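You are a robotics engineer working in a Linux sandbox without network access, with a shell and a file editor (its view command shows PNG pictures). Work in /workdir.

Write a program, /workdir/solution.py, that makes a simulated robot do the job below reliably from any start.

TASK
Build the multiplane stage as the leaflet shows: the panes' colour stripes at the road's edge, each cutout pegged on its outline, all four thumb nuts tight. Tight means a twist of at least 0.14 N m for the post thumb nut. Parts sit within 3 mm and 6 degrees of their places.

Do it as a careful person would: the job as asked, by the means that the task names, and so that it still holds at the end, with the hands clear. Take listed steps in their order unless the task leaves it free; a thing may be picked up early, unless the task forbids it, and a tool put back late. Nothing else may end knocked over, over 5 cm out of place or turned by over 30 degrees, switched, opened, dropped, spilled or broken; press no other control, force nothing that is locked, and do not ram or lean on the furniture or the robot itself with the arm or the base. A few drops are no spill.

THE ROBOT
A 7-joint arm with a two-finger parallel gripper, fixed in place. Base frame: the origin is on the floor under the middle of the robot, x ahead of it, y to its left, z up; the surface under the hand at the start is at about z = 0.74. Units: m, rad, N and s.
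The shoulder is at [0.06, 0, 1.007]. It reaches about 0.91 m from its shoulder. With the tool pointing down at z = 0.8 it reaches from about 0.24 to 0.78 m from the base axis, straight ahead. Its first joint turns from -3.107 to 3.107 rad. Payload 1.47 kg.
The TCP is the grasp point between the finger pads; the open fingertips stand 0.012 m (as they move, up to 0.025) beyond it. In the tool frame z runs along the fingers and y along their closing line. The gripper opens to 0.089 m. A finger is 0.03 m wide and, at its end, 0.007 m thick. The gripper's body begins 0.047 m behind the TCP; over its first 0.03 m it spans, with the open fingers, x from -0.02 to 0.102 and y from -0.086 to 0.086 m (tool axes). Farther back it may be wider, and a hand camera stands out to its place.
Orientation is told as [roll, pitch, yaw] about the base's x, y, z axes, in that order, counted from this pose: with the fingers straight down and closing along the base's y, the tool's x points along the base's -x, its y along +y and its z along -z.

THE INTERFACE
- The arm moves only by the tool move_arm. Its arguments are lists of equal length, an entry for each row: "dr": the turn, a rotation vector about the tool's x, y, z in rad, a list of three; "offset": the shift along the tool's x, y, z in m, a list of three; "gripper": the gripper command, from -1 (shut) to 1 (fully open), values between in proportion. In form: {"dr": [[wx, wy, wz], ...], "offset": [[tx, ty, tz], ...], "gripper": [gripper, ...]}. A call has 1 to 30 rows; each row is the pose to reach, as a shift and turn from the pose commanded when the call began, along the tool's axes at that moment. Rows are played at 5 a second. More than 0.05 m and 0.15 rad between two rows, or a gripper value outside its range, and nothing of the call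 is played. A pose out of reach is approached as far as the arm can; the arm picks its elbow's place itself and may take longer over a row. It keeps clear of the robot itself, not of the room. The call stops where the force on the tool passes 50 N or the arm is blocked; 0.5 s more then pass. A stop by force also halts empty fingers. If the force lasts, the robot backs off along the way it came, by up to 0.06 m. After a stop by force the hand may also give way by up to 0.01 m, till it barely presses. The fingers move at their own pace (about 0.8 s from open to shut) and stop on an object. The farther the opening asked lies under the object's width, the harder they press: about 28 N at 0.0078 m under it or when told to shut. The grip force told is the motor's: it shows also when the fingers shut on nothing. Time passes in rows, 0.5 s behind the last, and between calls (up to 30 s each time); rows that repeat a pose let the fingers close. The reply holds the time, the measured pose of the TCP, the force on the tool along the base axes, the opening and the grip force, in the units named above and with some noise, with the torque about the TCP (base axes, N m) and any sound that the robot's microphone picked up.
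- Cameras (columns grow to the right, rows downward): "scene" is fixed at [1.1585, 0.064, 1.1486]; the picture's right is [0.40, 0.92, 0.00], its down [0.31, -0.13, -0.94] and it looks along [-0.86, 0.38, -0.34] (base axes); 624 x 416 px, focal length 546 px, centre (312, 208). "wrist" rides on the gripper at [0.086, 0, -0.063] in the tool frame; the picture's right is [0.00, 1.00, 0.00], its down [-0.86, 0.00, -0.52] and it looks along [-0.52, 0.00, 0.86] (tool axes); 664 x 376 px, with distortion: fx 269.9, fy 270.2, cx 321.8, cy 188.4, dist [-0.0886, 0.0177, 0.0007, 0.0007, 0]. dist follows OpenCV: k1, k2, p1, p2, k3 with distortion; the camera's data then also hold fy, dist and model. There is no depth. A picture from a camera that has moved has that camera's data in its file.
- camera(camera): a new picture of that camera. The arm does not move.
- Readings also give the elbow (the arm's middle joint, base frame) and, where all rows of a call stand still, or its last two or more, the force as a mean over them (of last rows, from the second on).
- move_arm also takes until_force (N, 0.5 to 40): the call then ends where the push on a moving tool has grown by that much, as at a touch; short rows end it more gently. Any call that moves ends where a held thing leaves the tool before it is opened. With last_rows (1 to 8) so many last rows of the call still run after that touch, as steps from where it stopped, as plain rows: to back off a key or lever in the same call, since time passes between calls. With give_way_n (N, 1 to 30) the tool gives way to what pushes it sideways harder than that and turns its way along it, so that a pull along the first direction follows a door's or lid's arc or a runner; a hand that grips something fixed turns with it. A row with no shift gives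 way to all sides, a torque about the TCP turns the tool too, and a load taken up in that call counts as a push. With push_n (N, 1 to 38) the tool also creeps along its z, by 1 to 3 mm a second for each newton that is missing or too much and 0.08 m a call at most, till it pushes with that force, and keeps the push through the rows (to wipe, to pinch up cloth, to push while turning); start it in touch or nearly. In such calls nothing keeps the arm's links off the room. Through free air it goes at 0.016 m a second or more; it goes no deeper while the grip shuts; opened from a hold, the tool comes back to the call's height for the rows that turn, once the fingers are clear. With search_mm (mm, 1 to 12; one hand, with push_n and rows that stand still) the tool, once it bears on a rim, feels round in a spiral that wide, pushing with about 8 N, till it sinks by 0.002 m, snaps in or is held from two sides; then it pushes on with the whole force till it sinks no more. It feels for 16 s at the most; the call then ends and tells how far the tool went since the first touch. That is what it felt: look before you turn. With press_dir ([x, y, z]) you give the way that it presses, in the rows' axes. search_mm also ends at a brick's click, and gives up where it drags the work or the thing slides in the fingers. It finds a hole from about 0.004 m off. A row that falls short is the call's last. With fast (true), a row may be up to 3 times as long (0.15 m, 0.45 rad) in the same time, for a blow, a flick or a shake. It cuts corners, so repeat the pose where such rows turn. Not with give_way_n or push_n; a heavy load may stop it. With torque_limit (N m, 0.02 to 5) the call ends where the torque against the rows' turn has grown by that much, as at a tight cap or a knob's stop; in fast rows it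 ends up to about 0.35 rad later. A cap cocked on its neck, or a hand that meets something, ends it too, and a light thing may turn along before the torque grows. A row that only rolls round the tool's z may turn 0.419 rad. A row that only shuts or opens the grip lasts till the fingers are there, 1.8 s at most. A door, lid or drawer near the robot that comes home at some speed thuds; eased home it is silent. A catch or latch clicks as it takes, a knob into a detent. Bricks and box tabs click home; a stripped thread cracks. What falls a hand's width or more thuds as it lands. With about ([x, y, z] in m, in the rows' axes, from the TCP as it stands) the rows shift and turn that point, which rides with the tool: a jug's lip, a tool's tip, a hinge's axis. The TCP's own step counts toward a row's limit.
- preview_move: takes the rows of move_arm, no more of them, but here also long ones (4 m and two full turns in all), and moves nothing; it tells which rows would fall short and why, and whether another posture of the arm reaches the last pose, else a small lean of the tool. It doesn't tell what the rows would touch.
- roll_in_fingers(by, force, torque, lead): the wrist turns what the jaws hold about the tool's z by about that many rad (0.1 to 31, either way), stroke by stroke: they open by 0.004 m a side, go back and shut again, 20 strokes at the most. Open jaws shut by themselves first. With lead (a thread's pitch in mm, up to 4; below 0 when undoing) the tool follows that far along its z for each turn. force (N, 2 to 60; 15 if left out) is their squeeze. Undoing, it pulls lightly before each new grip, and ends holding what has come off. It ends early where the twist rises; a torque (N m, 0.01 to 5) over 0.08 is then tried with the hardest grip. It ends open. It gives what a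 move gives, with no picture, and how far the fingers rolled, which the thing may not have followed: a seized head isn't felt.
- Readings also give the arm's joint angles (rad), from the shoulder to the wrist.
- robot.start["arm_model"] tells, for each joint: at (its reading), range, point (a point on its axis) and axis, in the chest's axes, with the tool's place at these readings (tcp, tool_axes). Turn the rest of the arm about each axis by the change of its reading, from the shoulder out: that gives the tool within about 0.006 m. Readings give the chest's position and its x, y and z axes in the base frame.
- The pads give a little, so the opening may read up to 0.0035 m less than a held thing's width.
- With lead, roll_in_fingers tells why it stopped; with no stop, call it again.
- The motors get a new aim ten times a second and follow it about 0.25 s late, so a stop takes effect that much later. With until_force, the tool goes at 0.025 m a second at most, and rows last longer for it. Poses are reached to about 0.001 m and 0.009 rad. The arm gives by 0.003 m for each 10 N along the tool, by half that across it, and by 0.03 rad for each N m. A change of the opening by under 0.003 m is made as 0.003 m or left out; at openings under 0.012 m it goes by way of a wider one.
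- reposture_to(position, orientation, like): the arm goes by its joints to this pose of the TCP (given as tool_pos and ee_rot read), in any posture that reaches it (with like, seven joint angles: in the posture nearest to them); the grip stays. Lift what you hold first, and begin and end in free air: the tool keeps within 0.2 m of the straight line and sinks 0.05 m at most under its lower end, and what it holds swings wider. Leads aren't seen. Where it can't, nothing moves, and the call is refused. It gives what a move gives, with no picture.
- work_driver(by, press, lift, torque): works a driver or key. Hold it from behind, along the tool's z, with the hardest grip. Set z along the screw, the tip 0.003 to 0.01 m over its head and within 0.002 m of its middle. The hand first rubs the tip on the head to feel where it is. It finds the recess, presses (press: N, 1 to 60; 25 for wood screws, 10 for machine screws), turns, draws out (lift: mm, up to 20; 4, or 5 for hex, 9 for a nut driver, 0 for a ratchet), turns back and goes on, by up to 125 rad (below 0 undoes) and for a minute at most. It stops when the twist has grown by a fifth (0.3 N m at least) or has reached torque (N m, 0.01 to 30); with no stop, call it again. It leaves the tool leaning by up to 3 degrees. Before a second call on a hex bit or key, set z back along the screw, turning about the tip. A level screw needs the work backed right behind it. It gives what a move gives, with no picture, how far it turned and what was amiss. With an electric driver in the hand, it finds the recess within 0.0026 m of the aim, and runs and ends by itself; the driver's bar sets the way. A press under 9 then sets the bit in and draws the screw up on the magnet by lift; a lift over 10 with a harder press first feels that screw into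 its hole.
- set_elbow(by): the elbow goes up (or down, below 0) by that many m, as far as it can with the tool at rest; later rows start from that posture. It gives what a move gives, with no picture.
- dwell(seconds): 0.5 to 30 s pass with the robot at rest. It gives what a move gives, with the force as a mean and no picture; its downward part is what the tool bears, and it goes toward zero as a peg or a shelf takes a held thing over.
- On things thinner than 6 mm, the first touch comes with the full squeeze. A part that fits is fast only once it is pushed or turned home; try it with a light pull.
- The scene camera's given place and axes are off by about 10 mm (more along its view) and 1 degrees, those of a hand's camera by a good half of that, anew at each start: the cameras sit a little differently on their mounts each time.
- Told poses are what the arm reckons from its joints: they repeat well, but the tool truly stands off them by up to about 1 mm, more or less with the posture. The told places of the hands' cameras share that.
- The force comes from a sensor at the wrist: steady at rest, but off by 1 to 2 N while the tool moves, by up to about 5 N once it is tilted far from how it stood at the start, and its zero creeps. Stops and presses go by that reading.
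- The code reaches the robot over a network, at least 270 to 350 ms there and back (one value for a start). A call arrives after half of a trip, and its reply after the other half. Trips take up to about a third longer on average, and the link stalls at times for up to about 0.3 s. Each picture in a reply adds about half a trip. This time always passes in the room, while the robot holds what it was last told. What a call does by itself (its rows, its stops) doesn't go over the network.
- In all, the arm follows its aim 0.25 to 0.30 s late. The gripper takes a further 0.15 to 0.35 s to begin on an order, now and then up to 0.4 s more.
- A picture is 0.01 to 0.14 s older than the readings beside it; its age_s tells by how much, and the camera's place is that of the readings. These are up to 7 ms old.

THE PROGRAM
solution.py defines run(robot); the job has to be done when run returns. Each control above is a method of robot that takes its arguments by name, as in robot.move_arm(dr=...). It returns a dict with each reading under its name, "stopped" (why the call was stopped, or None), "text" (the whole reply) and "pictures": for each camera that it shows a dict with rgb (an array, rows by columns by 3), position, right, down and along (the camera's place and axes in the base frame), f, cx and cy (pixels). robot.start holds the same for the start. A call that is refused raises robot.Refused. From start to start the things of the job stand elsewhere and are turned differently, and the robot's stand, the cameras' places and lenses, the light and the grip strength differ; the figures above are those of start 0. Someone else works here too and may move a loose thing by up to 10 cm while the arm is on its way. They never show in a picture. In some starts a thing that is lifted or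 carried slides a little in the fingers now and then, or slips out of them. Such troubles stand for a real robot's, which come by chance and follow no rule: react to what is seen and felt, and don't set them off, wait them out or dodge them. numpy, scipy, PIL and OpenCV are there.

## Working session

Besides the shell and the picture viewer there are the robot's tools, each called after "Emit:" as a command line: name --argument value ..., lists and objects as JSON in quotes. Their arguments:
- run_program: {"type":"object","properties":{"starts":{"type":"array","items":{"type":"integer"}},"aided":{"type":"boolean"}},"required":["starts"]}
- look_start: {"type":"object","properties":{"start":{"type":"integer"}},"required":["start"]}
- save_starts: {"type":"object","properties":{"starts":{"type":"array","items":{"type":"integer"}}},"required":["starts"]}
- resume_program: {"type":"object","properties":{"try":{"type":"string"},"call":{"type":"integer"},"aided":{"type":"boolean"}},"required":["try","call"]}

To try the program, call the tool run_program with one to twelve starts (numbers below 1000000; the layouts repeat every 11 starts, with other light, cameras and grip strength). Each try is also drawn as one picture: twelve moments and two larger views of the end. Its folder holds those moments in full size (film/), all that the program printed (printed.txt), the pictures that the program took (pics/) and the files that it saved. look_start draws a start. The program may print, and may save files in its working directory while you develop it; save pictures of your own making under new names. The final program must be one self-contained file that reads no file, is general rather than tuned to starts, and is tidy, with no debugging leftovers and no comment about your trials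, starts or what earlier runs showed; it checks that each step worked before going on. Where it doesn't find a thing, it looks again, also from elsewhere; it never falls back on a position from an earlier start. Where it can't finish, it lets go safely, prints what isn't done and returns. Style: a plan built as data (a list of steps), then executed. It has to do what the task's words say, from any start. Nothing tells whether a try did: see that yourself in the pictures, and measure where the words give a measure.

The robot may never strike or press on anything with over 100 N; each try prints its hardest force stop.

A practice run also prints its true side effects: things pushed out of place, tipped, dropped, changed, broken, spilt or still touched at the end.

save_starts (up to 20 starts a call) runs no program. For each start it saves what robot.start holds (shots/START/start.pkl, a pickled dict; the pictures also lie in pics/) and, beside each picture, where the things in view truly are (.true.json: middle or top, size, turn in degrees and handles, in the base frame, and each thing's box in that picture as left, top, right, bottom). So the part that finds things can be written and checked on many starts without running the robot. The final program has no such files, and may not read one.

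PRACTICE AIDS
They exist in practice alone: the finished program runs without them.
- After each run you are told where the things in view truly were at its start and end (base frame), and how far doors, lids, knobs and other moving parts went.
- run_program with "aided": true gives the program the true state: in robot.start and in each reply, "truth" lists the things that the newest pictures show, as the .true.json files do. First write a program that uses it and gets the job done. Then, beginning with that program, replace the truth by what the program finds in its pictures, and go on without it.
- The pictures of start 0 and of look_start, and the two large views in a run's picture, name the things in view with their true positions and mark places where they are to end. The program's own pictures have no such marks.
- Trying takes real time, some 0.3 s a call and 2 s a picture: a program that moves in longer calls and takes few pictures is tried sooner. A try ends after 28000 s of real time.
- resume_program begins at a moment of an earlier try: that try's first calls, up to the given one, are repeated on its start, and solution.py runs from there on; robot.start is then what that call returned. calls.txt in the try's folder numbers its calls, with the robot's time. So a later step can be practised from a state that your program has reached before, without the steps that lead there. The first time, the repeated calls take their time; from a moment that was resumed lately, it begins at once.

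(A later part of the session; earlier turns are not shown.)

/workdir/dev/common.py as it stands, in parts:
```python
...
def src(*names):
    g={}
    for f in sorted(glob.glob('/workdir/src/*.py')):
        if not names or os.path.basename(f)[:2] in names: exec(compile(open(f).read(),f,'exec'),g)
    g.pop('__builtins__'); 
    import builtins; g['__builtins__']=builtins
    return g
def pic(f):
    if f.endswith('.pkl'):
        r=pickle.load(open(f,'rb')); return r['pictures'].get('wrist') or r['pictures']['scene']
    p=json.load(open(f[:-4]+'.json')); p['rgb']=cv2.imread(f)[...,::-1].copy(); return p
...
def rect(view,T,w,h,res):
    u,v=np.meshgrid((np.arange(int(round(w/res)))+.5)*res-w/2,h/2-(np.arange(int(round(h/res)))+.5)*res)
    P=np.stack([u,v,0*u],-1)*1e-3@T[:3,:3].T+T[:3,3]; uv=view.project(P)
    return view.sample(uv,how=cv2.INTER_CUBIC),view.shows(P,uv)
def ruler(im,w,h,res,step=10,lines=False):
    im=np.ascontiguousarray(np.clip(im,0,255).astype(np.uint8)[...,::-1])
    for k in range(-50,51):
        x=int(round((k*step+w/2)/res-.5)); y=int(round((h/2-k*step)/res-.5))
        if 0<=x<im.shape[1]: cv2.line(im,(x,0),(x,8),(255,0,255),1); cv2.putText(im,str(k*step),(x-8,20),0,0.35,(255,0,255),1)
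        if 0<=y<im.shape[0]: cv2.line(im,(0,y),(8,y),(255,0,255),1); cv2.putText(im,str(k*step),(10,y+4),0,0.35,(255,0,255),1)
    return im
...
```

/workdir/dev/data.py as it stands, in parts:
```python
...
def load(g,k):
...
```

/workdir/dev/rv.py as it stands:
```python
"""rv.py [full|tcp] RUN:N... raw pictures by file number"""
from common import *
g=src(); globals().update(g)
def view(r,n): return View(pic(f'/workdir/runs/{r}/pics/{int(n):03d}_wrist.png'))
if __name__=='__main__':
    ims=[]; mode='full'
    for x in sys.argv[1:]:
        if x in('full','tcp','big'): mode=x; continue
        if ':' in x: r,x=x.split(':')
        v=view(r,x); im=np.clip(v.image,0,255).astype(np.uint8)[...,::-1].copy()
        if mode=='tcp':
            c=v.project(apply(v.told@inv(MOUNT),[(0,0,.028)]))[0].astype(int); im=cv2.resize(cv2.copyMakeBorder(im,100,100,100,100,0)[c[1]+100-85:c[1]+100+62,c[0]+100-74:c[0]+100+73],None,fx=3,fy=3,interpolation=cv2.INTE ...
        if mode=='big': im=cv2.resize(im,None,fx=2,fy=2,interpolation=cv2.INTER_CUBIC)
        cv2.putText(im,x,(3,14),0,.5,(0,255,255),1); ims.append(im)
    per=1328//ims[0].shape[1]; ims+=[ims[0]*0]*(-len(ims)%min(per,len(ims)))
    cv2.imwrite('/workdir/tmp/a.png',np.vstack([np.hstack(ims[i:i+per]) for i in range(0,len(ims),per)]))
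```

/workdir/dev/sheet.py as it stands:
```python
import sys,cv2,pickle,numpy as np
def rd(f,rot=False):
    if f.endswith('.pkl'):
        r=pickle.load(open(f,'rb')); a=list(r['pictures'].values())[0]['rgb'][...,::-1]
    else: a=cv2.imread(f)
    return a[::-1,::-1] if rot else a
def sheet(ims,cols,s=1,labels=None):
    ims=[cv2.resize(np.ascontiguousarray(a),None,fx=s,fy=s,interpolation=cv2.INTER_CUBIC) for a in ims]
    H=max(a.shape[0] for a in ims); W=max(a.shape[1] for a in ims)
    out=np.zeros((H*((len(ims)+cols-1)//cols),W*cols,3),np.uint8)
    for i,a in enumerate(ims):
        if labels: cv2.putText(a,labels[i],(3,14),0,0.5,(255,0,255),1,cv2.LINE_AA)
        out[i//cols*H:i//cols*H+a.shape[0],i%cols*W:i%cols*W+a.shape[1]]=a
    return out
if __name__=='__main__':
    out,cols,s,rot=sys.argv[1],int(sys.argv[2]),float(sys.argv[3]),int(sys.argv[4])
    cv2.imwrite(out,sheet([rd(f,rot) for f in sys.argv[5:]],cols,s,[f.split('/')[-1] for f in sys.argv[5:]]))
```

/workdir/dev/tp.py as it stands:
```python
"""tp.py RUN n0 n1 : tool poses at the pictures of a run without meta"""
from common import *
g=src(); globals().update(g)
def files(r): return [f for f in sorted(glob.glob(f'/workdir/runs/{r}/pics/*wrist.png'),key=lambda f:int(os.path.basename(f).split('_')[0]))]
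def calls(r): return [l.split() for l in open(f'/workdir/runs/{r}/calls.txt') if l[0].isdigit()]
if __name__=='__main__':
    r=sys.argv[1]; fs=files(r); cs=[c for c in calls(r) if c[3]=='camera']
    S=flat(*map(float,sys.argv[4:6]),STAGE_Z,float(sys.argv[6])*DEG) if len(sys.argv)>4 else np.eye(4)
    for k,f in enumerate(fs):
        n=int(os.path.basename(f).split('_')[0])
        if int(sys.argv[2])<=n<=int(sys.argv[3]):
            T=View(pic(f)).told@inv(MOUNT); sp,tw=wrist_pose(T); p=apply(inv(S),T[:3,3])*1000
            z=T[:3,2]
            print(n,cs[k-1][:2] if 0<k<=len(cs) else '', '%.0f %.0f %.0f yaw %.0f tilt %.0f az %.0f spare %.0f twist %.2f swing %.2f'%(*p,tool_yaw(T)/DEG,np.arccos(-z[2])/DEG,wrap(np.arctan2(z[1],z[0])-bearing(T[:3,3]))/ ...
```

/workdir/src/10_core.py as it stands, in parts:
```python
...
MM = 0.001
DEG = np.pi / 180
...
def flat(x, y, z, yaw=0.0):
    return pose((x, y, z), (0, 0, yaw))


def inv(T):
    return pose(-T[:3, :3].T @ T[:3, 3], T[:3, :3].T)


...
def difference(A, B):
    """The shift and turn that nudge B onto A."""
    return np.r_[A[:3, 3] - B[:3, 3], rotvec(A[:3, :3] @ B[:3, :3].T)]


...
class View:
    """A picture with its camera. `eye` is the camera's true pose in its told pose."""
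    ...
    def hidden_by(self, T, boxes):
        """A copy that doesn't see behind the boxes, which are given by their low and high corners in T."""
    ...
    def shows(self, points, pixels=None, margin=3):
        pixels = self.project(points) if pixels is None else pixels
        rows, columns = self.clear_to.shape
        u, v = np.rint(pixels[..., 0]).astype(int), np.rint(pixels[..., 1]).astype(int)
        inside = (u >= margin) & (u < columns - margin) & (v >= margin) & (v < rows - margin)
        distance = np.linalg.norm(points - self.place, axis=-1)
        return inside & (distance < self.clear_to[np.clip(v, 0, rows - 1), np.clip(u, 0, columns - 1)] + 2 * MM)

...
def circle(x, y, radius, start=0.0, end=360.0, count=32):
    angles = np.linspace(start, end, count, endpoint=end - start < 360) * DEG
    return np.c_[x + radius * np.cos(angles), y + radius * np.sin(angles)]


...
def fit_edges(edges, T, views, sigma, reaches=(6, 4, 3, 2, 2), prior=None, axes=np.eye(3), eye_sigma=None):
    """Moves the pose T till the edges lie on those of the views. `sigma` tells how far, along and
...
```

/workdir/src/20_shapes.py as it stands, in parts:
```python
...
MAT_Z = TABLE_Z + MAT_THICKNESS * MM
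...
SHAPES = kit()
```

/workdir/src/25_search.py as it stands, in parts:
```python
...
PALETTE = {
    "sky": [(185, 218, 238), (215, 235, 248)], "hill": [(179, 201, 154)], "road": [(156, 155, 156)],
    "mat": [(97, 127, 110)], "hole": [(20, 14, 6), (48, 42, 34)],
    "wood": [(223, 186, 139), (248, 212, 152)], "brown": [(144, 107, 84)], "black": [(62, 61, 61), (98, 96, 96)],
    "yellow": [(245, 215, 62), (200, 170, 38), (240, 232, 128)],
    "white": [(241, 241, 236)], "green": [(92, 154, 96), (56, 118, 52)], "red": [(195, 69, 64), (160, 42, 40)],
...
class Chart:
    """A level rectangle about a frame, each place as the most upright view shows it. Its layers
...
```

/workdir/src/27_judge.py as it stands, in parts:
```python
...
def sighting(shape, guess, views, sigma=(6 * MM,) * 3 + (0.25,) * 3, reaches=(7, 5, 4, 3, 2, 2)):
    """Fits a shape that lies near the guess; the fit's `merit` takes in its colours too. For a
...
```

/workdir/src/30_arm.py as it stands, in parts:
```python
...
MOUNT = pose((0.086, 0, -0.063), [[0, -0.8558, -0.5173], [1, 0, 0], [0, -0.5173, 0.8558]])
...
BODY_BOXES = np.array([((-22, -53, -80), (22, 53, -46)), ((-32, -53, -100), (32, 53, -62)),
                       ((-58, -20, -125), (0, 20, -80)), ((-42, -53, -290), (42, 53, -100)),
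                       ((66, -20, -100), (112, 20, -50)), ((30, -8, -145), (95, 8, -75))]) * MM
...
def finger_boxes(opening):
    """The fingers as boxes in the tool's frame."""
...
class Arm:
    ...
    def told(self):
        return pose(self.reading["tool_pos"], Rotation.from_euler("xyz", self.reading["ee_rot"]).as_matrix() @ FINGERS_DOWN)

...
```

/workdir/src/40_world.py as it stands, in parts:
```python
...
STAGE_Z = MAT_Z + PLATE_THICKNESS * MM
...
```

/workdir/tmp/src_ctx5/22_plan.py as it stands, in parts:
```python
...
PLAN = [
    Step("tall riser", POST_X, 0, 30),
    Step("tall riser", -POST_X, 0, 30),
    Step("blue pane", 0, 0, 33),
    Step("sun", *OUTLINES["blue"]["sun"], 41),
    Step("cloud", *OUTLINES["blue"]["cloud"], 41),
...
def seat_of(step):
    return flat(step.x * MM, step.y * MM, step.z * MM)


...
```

View /workdir/tmp/b.png

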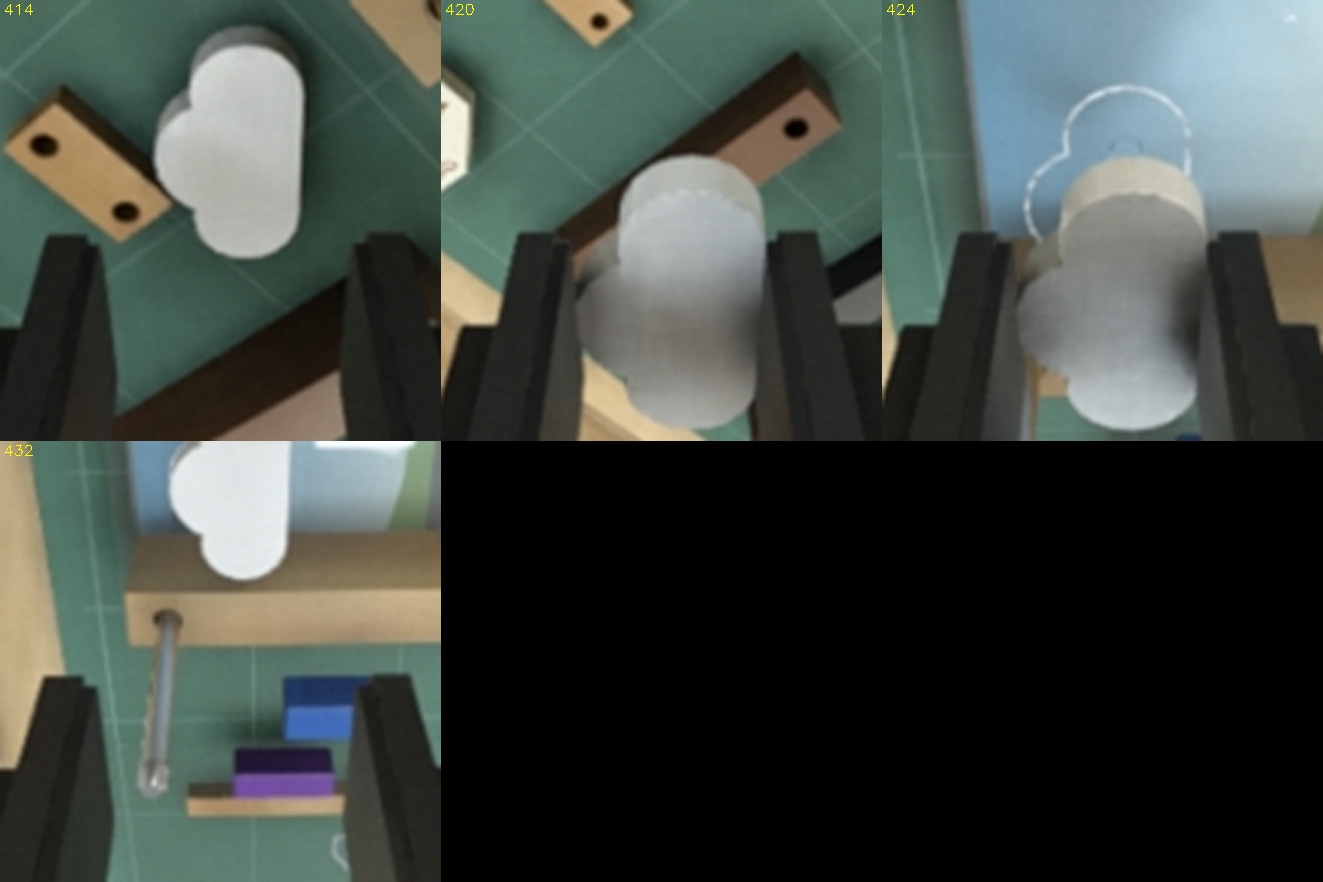

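View /workdir/tmp/a.png

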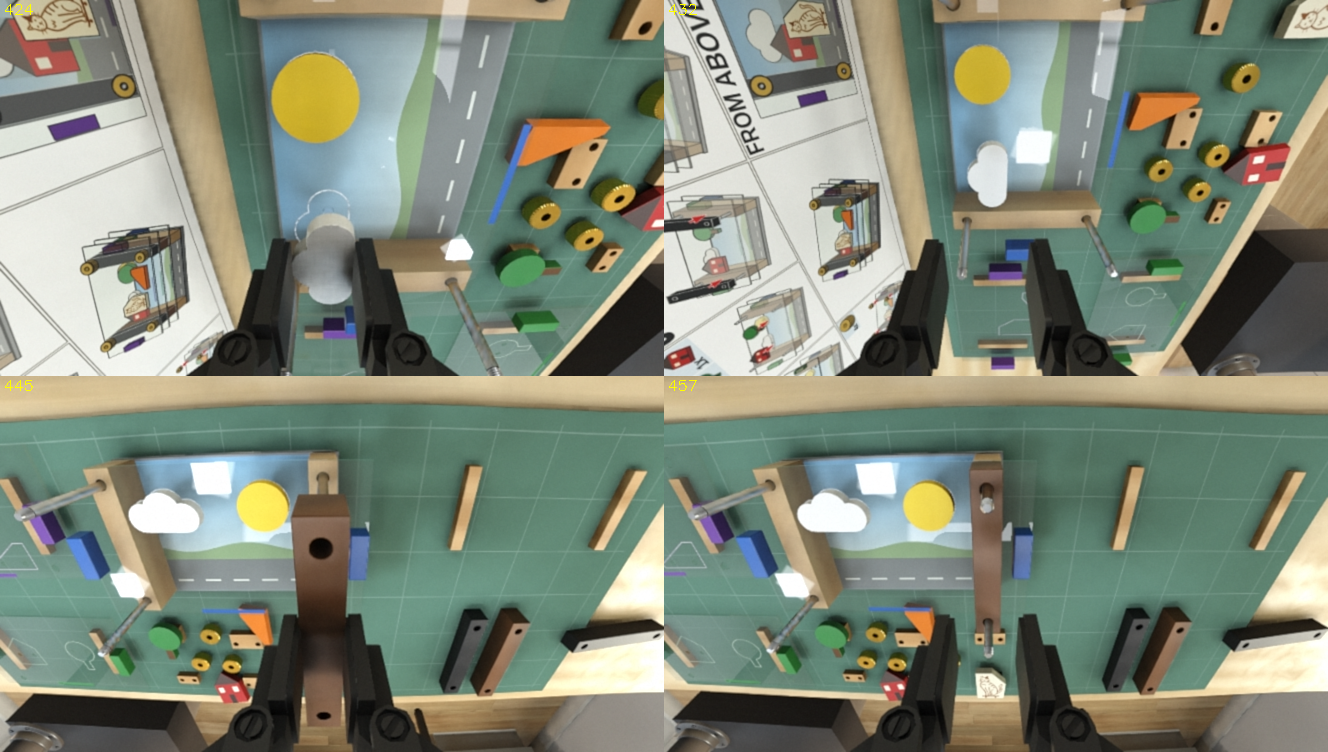

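```bash
cd /workdir/dev; export OMP_NUM_THREADS=1; cat > nm.py <<'EOF'
"""views of a run without meta: calibrated from its first pictures"""
from common import *
g=src(); globals().update(g)
g['log']=lambda *a:None
class Run:
    def __init__(s,r,stage):
        s.r=r; s.eye=np.eye(4); s.gain=1
        s.ns=[int(os.path.basename(f).split('_')[0]) for f in glob.glob(f'/workdir/runs/{r}/pics/*wrist.png')]; s.ns.sort()
        T=flat(stage[0],stage[1],STAGE_Z,stage[2]*DEG)
        vs=[s.view(n) for n in s.ns[2:13]]
        f=fit_edges(SHAPES['base'].edges,T,vs[:4],(0.02,0.02,3*MM,0.001,0.001,0.1),(16,16,12,12,8,6,4,3,2,2,2),eye_sigma=[6*MM]*3+[0.012]*3)
        f=fit_edges(SHAPES['base'].edges,f.T,vs,(0.02,0.02,3*MM,0.001,0.001,0.1),(4,3,2,2,2),eye_sigma=[6*MM]*3+[0.012]*3)
        s.stage,s.score=f.T,f.score
        chart=Chart(vs[4:],s.stage@flat(0,-0.065,MAT_Z-STAGE_Z),(0.66,0.27)); s.gain=float(sum(PALETTE['mat'][0])/np.median(chart.colours[chart.shown],axis=0).sum())
    def view(s,n,opening=.089):
        v=View(pic(f'/workdir/runs/{s.r}/pics/{int(n):03d}_wrist.png'),s.eye); v.image=v.image*np.float32(s.gain); v.tool=v.told@inv(MOUNT)
        return v.hidden_by(v.tool,np.vstack([finger_boxes(opening+MM),BODY_BOXES[:1]]))
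def fmt(d): return '[%5.1f %5.1f %5.1f | %5.1f %5.1f %5.1f]'%(*(d[:3]*1000),*(d[3:]/DEG))
EOF
cat > e5.py <<'EOF'
from nm import *
R=Run('028_start1004',(.35,.57,0)); print(R.score,R.stage[:3,3])
sh=SHAPES['cloud']; seat=seat_of(PLAN[4]); ims=[]
for n in R.ns:
    if n<430: continue
    v=R.view(n,.04); T=R.stage@seat
    if not v.shows(T[None,:3,3],margin=30)[0] or np.linalg.norm(v.place-T[:3,3])>.26: continue
    f=sighting(sh,T,[v],(4*MM,4*MM,.5*MM,.01,.01,.04),(8,6,4,3,2,2))
    if f.score>.5: print(n,'%.2f'%f.score,fmt(difference(inv(R.stage)@f.T,seat)))
print(R.ns[-1])
EOF
python e5.py; ls ../runs/028_start1004/film
```

```text
0.8236905455683966 [0.3501 0.5684 0.7589]
432 0.94 [  0.7   0.3  -0.0 |   0.0  -0.0  -0.6]
445 0.85 [  0.7   0.3   0.1 |  -0.0   0.0  -0.7]
457 0.87 [  0.4   0.6   0.0 |  -0.0  -0.0  -0.7]
471 0.95 [  0.5   0.3  -0.0 |  -0.0  -0.0  -0.6]
504 0.93 [  0.3  -0.4  -0.0 |   0.0   0.1  -0.5]
506 0.80 [  0.4  -0.4   0.0 |   0.1   0.1  -0.6]
512 0.93 [  0.3  -0.4  -0.0 |   0.0   0.0  -0.6]
550 0.65 [  0.5   0.5  -0.0 |   0.0   0.0  -0.5]
559 0.79 [  0.2   0.3  -0.0 |   0.0  -0.0  -0.7]
572 0.81 [  0.0   0.5  -0.1 |   0.0   0.0  -0.6]
582 0.73 [  0.5   0.7  -0.0 |   0.0   0.0  -0.8]
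595 0.81 [  0.3   0.5  -0.1 |   0.1  -0.1  -1.0]
602 0.74 [  0.3   0.5  -0.1 |   0.0  -0.0  -1.0]
615 0.62 [  0.2   0.5  -0.1 |   0.0  -0.0  -0.7]
623 0.51 [ -0.0   2.7  -0.0 |  -0.0  -0.0  -0.1]
636 0.73 [  0.2   0.5  -0.0 |   0.0  -0.0  -0.8]
645 0.68 [  0.7   0.6  -0.0 |   0.0  -0.0  -0.8]
659 0.56 [  0.2   0.2   0.0 |   0.0  -0.0  -0.6]
724 0.64 [  5.2   0.2  -0.1 |  -0.0  -0.0  -0.3]
734 0.66 [  5.2  -0.1  -0.1 |  -0.0   0.0  -0.6]
823 0.56 [  4.9  -0.8  -0.1 |  -0.1   0.0  -0.5]
826 0.67 [  5.3   0.4  -0.1 |   0.0  -0.0  -0.1]
834 0.64 [  5.2   0.4  -0.1 |   0.0  -0.0  -0.3]
900 0.71 [  6.1   0.6  -0.1 |   0.0  -0.1  -0.5]
913 0.67 [  5.8   0.8  -0.1 |   0.1  -0.0  -0.8]
1099
00_0s.png
01_69s.png
02_122s.png
03_203s.png
04_334s.png
05_513s.png
06_747s.png
07_974s.png
08_1199s.png
09_1480s.png
10_1825s.png
11_2227s.png
```

```bash
cd /workdir/dev; export OMP_NUM_THREADS=1; python tp.py 028_start1004 555 740 0.351 0.569 -0.5 | cut -c1-60; python rv.py full 028_start1004:645 659 $(ls ../runs/028_start1004/pics | grep png | cut -d_ -f1 | awk '$1>659 && $1<=724' | tail -n 4)
```

```text
559 ['506', '1103.0'] -75 -1 144 yaw -90 tilt 0 az -128 spar
561 ['508', '1106.6'] -351 -157 144 yaw -90 tilt 0 az 62 spa
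563 ['510', '1109.2'] -351 -157 68 yaw -90 tilt 0 az 61 spar
569 ['516', '1119.3'] -351 -157 149 yaw -90 tilt 0 az 128 sp
572 ['519', '1123.8'] -98 -1 130 yaw -90 tilt 0 az 64 spare 
582 ['528', '1140.1'] -98 -0 143 yaw -90 tilt 0 az 63 spare 
584 ['530', '1142.8'] -95 -119 141 yaw -62 tilt 0 az 5 spare
586 ['532', '1145.3'] -95 -119 63 yaw -62 tilt 0 az 18 spare
592 ['538', '1155.1'] -94 -120 151 yaw -62 tilt 0 az 13 spar
595 ['541', '1159.6'] 39 7 104 yaw -62 tilt 0 az 29 spare 53
602 ['548', '1171.5'] 40 8 142 yaw -62 tilt 0 az 22 spare 44
604 ['550', '1174.8'] -50 -203 145 yaw -71 tilt 8 az -73 spa
606 ['552', '1177.5'] -51 -203 64 yaw -71 tilt 8 az -74 spar
612 ['558', '1187.8'] -45 -205 159 yaw -71 tilt 8 az -73 spa
615 ['561', '1192.4'] -39 -2 107 yaw -90 tilt 10 az 24 spare
623 ['568', '1203.9'] -38 -2 143 yaw -90 tilt 10 az 26 spare
625 ['570', '1209.5'] 226 -185 142 yaw -90 tilt 0 az 97 spar
627 ['572', '1212.1'] 225 -185 60 yaw -90 tilt 0 az 103 spar
633 ['578', '1222.1'] 226 -184 148 yaw -90 tilt 0 az 87 spar
636 ['581', '1226.5'] 74 -36 130 yaw -90 tilt 0 az 102 spare
645 ['590', '1242.0'] 74 -36 143 yaw -90 tilt 0 az 94 spare 
647 ['592', '1246.7'] 349 -131 147 yaw -178 tilt 24 az -30 s
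649 ['594', '1249.4'] 349 -131 61 yaw -178 tilt 24 az -30 sp
655 ['600', '1259.7'] 366 -130 162 yaw -178 tilt 23 az -30 s
659 ['603', '1265.7'] -74 -44 137 yaw -90 tilt 29 az 23 spar
668 ['612', '1281.9'] -74 -43 147 yaw -90 tilt 29 az 23 spar
670 ['614', '1285.2'] -353 12 144 yaw -90 tilt 0 az 5 spare 
672 ['616', '1288.0'] -352 11 68 yaw -90 tilt 0 az 29 spare 
678 ['622', '1298.0'] -353 11 150 yaw -89 tilt 0 az 69 spare
681 ['625', '1302.4'] -98 -1 131 yaw -90 tilt 0 az 87 spare 
688 ['632', '1313.9'] -98 -1 149 yaw -90 tilt 0 az -17 spare
690 ['634', '1316.6'] -36 -136 152 yaw -86 tilt 25 az -4 spa
692 ['636', '1319.3'] -13 -102 62 yaw -86 tilt 25 az -4 spar
698 ['642', '1329.6'] -38 -137 158 yaw -86 tilt 25 az -5 spa
702 ['645', '1335.5'] 48 -36 132 yaw -180 tilt 20 az -57 spa
710 ['653', '1348.7'] 49 -35 147 yaw -180 tilt 20 az -56 spa
712 ['655', '1351.5'] 73 -197 139 yaw -180 tilt 0 az -37 spa
714 ['657', '1354.1'] 73 -197 63 yaw -180 tilt 0 az -59 spar
720 ['663', '1364.7'] 73 -197 150 yaw 180 tilt 0 az -59 spar
724 ['667', '1370.2'] -19 -18 127 yaw 180 tilt 3 az -61 spar
734 ['677', '1386.2'] -20 -18 141 yaw 180 tilt 3 az -66 spar
736 ['679', '1391.2'] 187 -53 143 yaw -137 tilt 0 az 160 spa
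738 ['681', '1393.9'] 187 -53 61 yaw -137 tilt 0 az 162 spar
```

View /workdir/tmp/a.png

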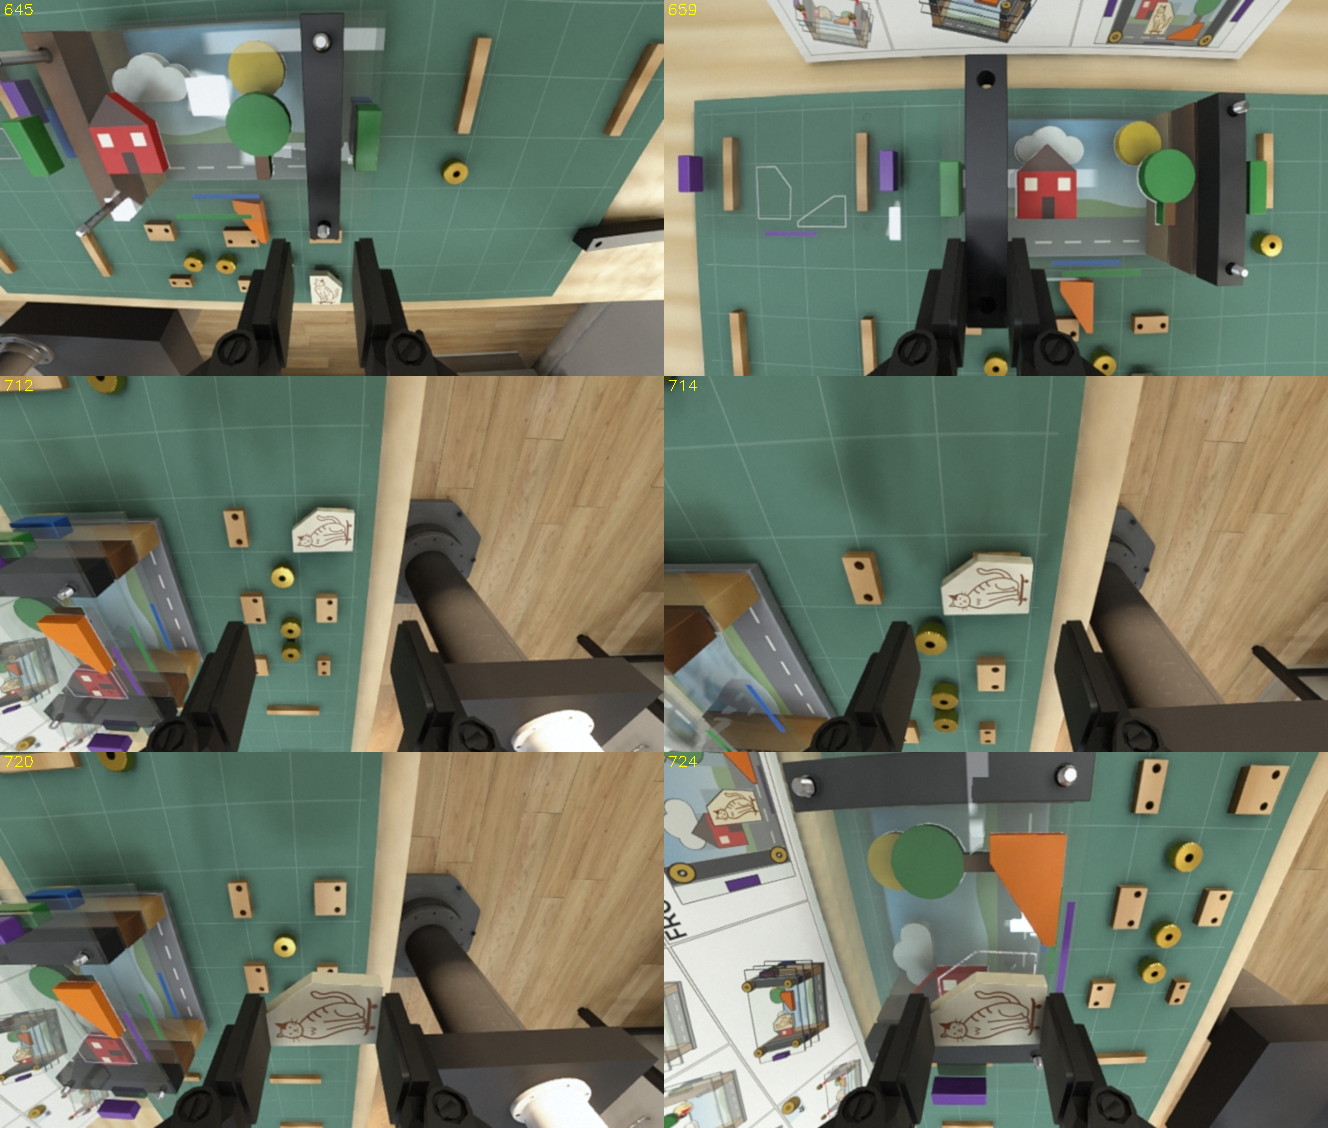

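```bash
cd /workdir/dev; export OMP_NUM_THREADS=1; cat > e5.py <<'EOF'
from nm import *
R=Run('028_start1004',(.35,.57,0))
sh=SHAPES['cloud']; seat=seat_of(PLAN[4]); ims=[]
for n in (572,602,636,645,659,668,681,688,702,710,724,734,826,900,913,R.ns[-1]):
    v=R.view(n,.04); T=R.stage@seat
    im,ok=rect(v,T,82,62,.25); im=ruler(im,82,62,.25)
    for x,y in sh.outline: cv2.circle(im,(int((x+41)*4),int((31-y)*4)),1,(255,0,255),-1)
    cv2.putText(im,str(n),(250,240),0,.7,(0,255,255),2); ims.append(im)
cv2.imwrite('/workdir/tmp/a.png',np.vstack([np.hstack(ims[i:i+4]) for i in range(0,16,4)]))
EOF
python e5.py; sed -n 600,634p ../runs/028_start1004/calls.txt | tr '\n' ';'
```

```text
600 1259.7 s camera;601 1264.1 s move_arm;602 1265.3 s move_arm;603 1265.7 s camera;604 1267.5 s move_arm;605 1270.6 s move_arm;606 1272.6 s move_arm;607 1274.9 s move_arm;608 1276.4 s move_arm;609 1278.1 s move_arm;610 1280.1 s move_arm;611 1281.4 s move_arm;612 1281.9 s camera;613 1284.8 s move_arm;614 1285.2 s camera;615 1287.6 s move_arm;616 1288.0 s camera;617 1289.8 s move_arm;618 1292.2 s move_arm;619 1294.1 s move_arm;620 1295.6 s move_arm;621 1297.6 s move_arm;622 1298.0 s camera;623 1300.8 s move_arm;624 1301.9 s move_arm;625 1302.4 s camera;626 1304.0 s move_arm;627 1307.2 s move_arm;628 1308.9 s move_arm;629 1310.6 s move_arm;630 1312.4 s move_arm;631 1313.5 s move_arm;632 1313.9 s camera;633 1316.2 s move_arm;634 1316.6 s camera;
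```

View /workdir/tmp/a.png

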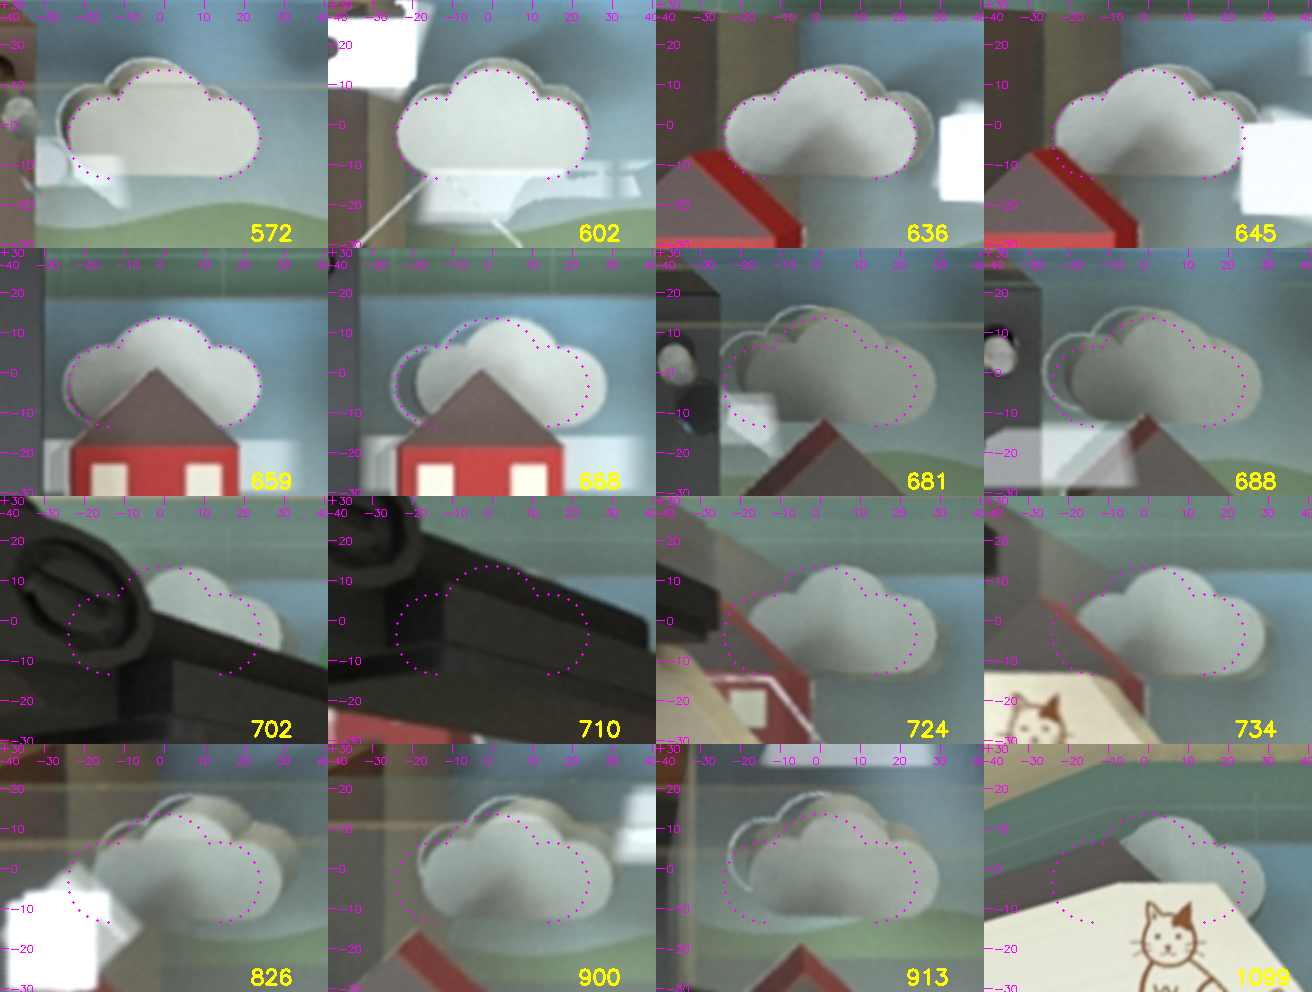

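```bash
cd /workdir/dev; export OMP_NUM_THREADS=1; python tp.py 028_start1000 505 900 0 0 0 | sed "s/[][',]//g" | awk '{printf "%s c%s t%d (%s %s %s) y%s tl%s az%s sp%s tw%s sw%s\n",$1,$2,$3,$4,$5,$6,$8,$10,$12,$14,$16,$18}'; grep -n "reposture\|elbow" ../runs/028_start1000/calls.txt | cut -d: -f2 | tr '\n' ';'; echo; grep -c "reposture\|elbow" ../runs/028_start*/calls.txt | tr '\n' ' '
```

```text
506 c461 t929 (313 517 142) y-90 tl1 az-165 sp127 tw-0.46 sw0.00
508 c463 t936 (574 418 142) y-90 tl0 az-60 sp46 tw-0.89 sw0.00
510 c465 t940 (574 417 60) y-90 tl0 az-62 sp60 tw-0.89 sw0.00
517 c471 t949 (574 418 148) y-90 tl0 az-39 sp44 tw-0.89 sw0.00
520 c474 t954 (425 567 130) y-90 tl0 az102 sp37 tw-0.57 sw0.00
529 c483 t970 (424 567 143) y-90 tl0 az178 sp34 tw-0.57 sw0.00
532 c485 t996 (732 376 140) y-110 tl30 az40 sp33 tw-0.83 sw0.49
534 c487 t1000 (733 375 57) y-110 tl30 az41 sp39 tw-0.88 sw0.58
543 c496 t1016 (349 498 212) y-90 tl20 az30 sp183 tw-0.56 sw0.28
545 c498 t1019 (80 499 213) y-90 tl20 az2 sp265 tw-0.04 sw0.03
547 c500 t1021 (70 349 213) y-90 tl20 az2 sp391 tw-0.03 sw0.02
549 c502 t1025 (299 348 212) y-90 tl20 az34 sp317 tw-0.65 sw0.34
551 c504 t1028 (519 348 210) y-90 tl20 az53 sp160 tw-0.97 sw0.38
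553 c506 t1031 (695 372 210) y-149 tl20 az0 sp43 tw-0.00 sw0.00
555 c508 t1034 (623 486 211) y-90 tl20 az50 sp5 tw-0.90 sw0.29
559 c511 t1071 (37 222 139) y34 tl13 az-60 sp470 tw-1.96 sw0.25
562 c514 t1074 (37 222 139) y34 tl13 az-61 sp470 tw-1.95 sw0.25
565 c517 t1077 (37 222 139) y34 tl13 az-61 sp470 tw-1.95 sw0.25
578 c528 t1240 (35 202 146) y-0 tl40 az82 sp449 tw-1.79 sw0.50
580 c530 t1269 (55 205 146) y-0 tl40 az89 sp433 tw-1.86 sw0.47
583 c532 t1274 (351 496 211) y-90 tl20 az30 sp184 tw-0.57 sw0.29
585 c534 t1277 (80 497 211) y-90 tl20 az2 sp267 tw-0.04 sw0.02
587 c536 t1279 (71 349 211) y-90 tl20 az1 sp392 tw-0.03 sw0.02
589 c538 t1282 (300 348 212) y-90 tl20 az34 sp316 tw-0.65 sw0.34
594 c543 t1290 (520 348 211) y-90 tl20 az53 sp158 tw-0.97 sw0.38
596 c545 t1293 (696 374 210) y-149 tl20 az1 sp44 tw-0.01 sw0.01
598 c547 t1296 (623 487 211) y-90 tl20 az49 sp5 tw-0.90 sw0.29
601 c550 t1332 (72 207 118) y22 tl15 az-65 sp494 tw-1.85 sw0.29
608 c556 t1343 (93 234 117) y-98 tl15 az-179 sp389 tw0.00 sw0.00
612 c560 t1351 (105 202 117) y142 tl15 az65 sp496 tw1.84 sw0.30
616 c564 t1364 (358 572 131) y-147 tl15 az151 sp7 tw0.50 sw0.12
618 c566 t1368 (337 579 147) y-87 tl15 az-151 sp5 tw-0.50 sw0.11
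621 c569 t1373 (335 589 132) y-27 tl15 az-92 sp56 tw-1.49 sw0.27
623 c571 t1383 (338 571 192) y3 tl15 az-61 sp90 tw-2.03 sw0.28
626 c574 t1389 (333 525 180) y-117 tl20 az-0 sp191 tw0.00 sw0.00
628 c576 t1394 (368 556 191) y123 tl15 az61 sp90 tw2.03 sw0.27
630 c578 t1405 (729 467 199) y-145 tl30 az-0 sp9 tw-0.00 sw0.00
632 c580 t1408 (716 280 211) y-130 tl20 az27 sp56 tw-0.50 sw0.21
634 c582 t1412 (447 281 211) y-130 tl20 az14 sp283 tw-0.26 sw0.17
637 c584 t1416 (417 499 212) y-130 tl20 az-4 sp160 tw0.09 sw0.05
642 c589 t1424 (217 501 211) y-130 tl20 az-22 sp236 tw0.43 sw0.25
645 c592 t1428 (187 281 210) y-130 tl20 az-16 sp418 tw0.31 sw0.18
648 c595 t1432 (23 281 211) y-130 tl20 az-47 sp408 tw0.90 sw0.37
657 c602 t1443 (-114 455 267) y-130 tl20 az-61 sp202 tw1.08 sw0.38
662 c607 t1484 (433 499 206) y114 tl15 az62 sp96 tw2.04 sw0.28
665 c609 t1490 (415 502 207) y-126 tl15 az179 sp7 tw0.01 sw0.01
670 c614 t1500 (406 518 208) y-5 tl15 az-61 sp95 tw-2.04 sw0.27
673 c617 t1513 (20 268 173) y44 tl15 az-54 sp424 tw-2.11 sw0.29
676 c620 t1516 (20 268 173) y44 tl15 az-54 sp424 tw-2.11 sw0.29
679 c623 t1519 (20 268 173) y44 tl15 az-54 sp424 tw-2.11 sw0.29
13 25.5 s reposture_to;57 147.7 s reposture_to;329 707.4 s reposture_to;541 1288.3 s reposture_to;554 1341.9 s reposture_to;587 1422.5 s reposture_to;598 1438.5 s set_elbow;601 1442.7 s set_elbow;605 1482.7 s reposture_to;612 1498.3 s reposture_to;
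../runs/028_start1000/calls.txt:10 ../runs/028_start1001/calls.txt:6 ../runs/028_start1002/calls.txt:27 ../runs/028_start1003/calls.txt:28 ../runs/028_start1004/calls.txt:4 ../runs/028_start1005/calls.txt:17 ../runs/028_start1006/calls.txt:3 ../runs/028_start1007/calls.txt:3 ../runs/028_start1008/calls.txt:3 ../runs/028_start1009/calls.txt:8 ../runs/028_start1010/calls.txt:1 ../runs/028_start1011/calls.txt:1 
```

```bash
cd /workdir; python - <<'EOF'
import pickle,numpy as np
np.set_printoptions(precision=4,suppress=True)
s=pickle.load(open('/workdir/shots/1/start.pkl','rb'))
for k,v in s['arm_model'].items():
    if isinstance(v,list) and isinstance(v[0],dict):
        for j in v: print(j)
    else: print(k,v)
print(s['joint angles'])
EOF
```

```text
at [1.50919, -0.65764, -1.09956, 1.9525, -0.57666, 1.53414, -2.60665]
range [[-3.05433, 3.05433], [-2.02458, 2.05949], [-3.05433, 3.05433], [-0.05236, 3.15905], [-3.05433, 3.05433], [-1.65806, 3.10669], [-3.05433, 3.05433]]
point [[0.06, 0.0, 0.0], [0.06, 0.0, 0.0], [0.049, -0.1788, 0.2319], [0.0968, -0.1628, 0.2465], [0.4149, -0.0235, 0.2986], [0.4149, -0.0235, 0.2986], [0.4803, 0.0152, 0.2016]]
axis [[0.0, 0.0, 1.0], [-0.9981, 0.0615, 0.0], [-0.0376, -0.6101, 0.7914], [-0.4098, 0.7317, 0.5446], [0.8598, 0.5093, -0.0373], [-0.5096, 0.8604, -0.0002], [-0.0004, -0.0005, -1.0]]
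slides [False, False, False, False, False, False, False]
tcp [0.4802, 0.0151, 0.0518]
tool_axes [[-1.0, 0.0002, 0.0004], [0.0002, 1.0, -0.0005], [-0.0004, -0.0005, -1.0]]
[1.51, -0.658, -1.1, 1.953, -0.576, 1.534, -2.608]
```

```bash
cd /workdir/dev; export OMP_NUM_THREADS=1; python rv.py full 028_start1000:534 553 547 559 601 630
```

```text
(no output)
```

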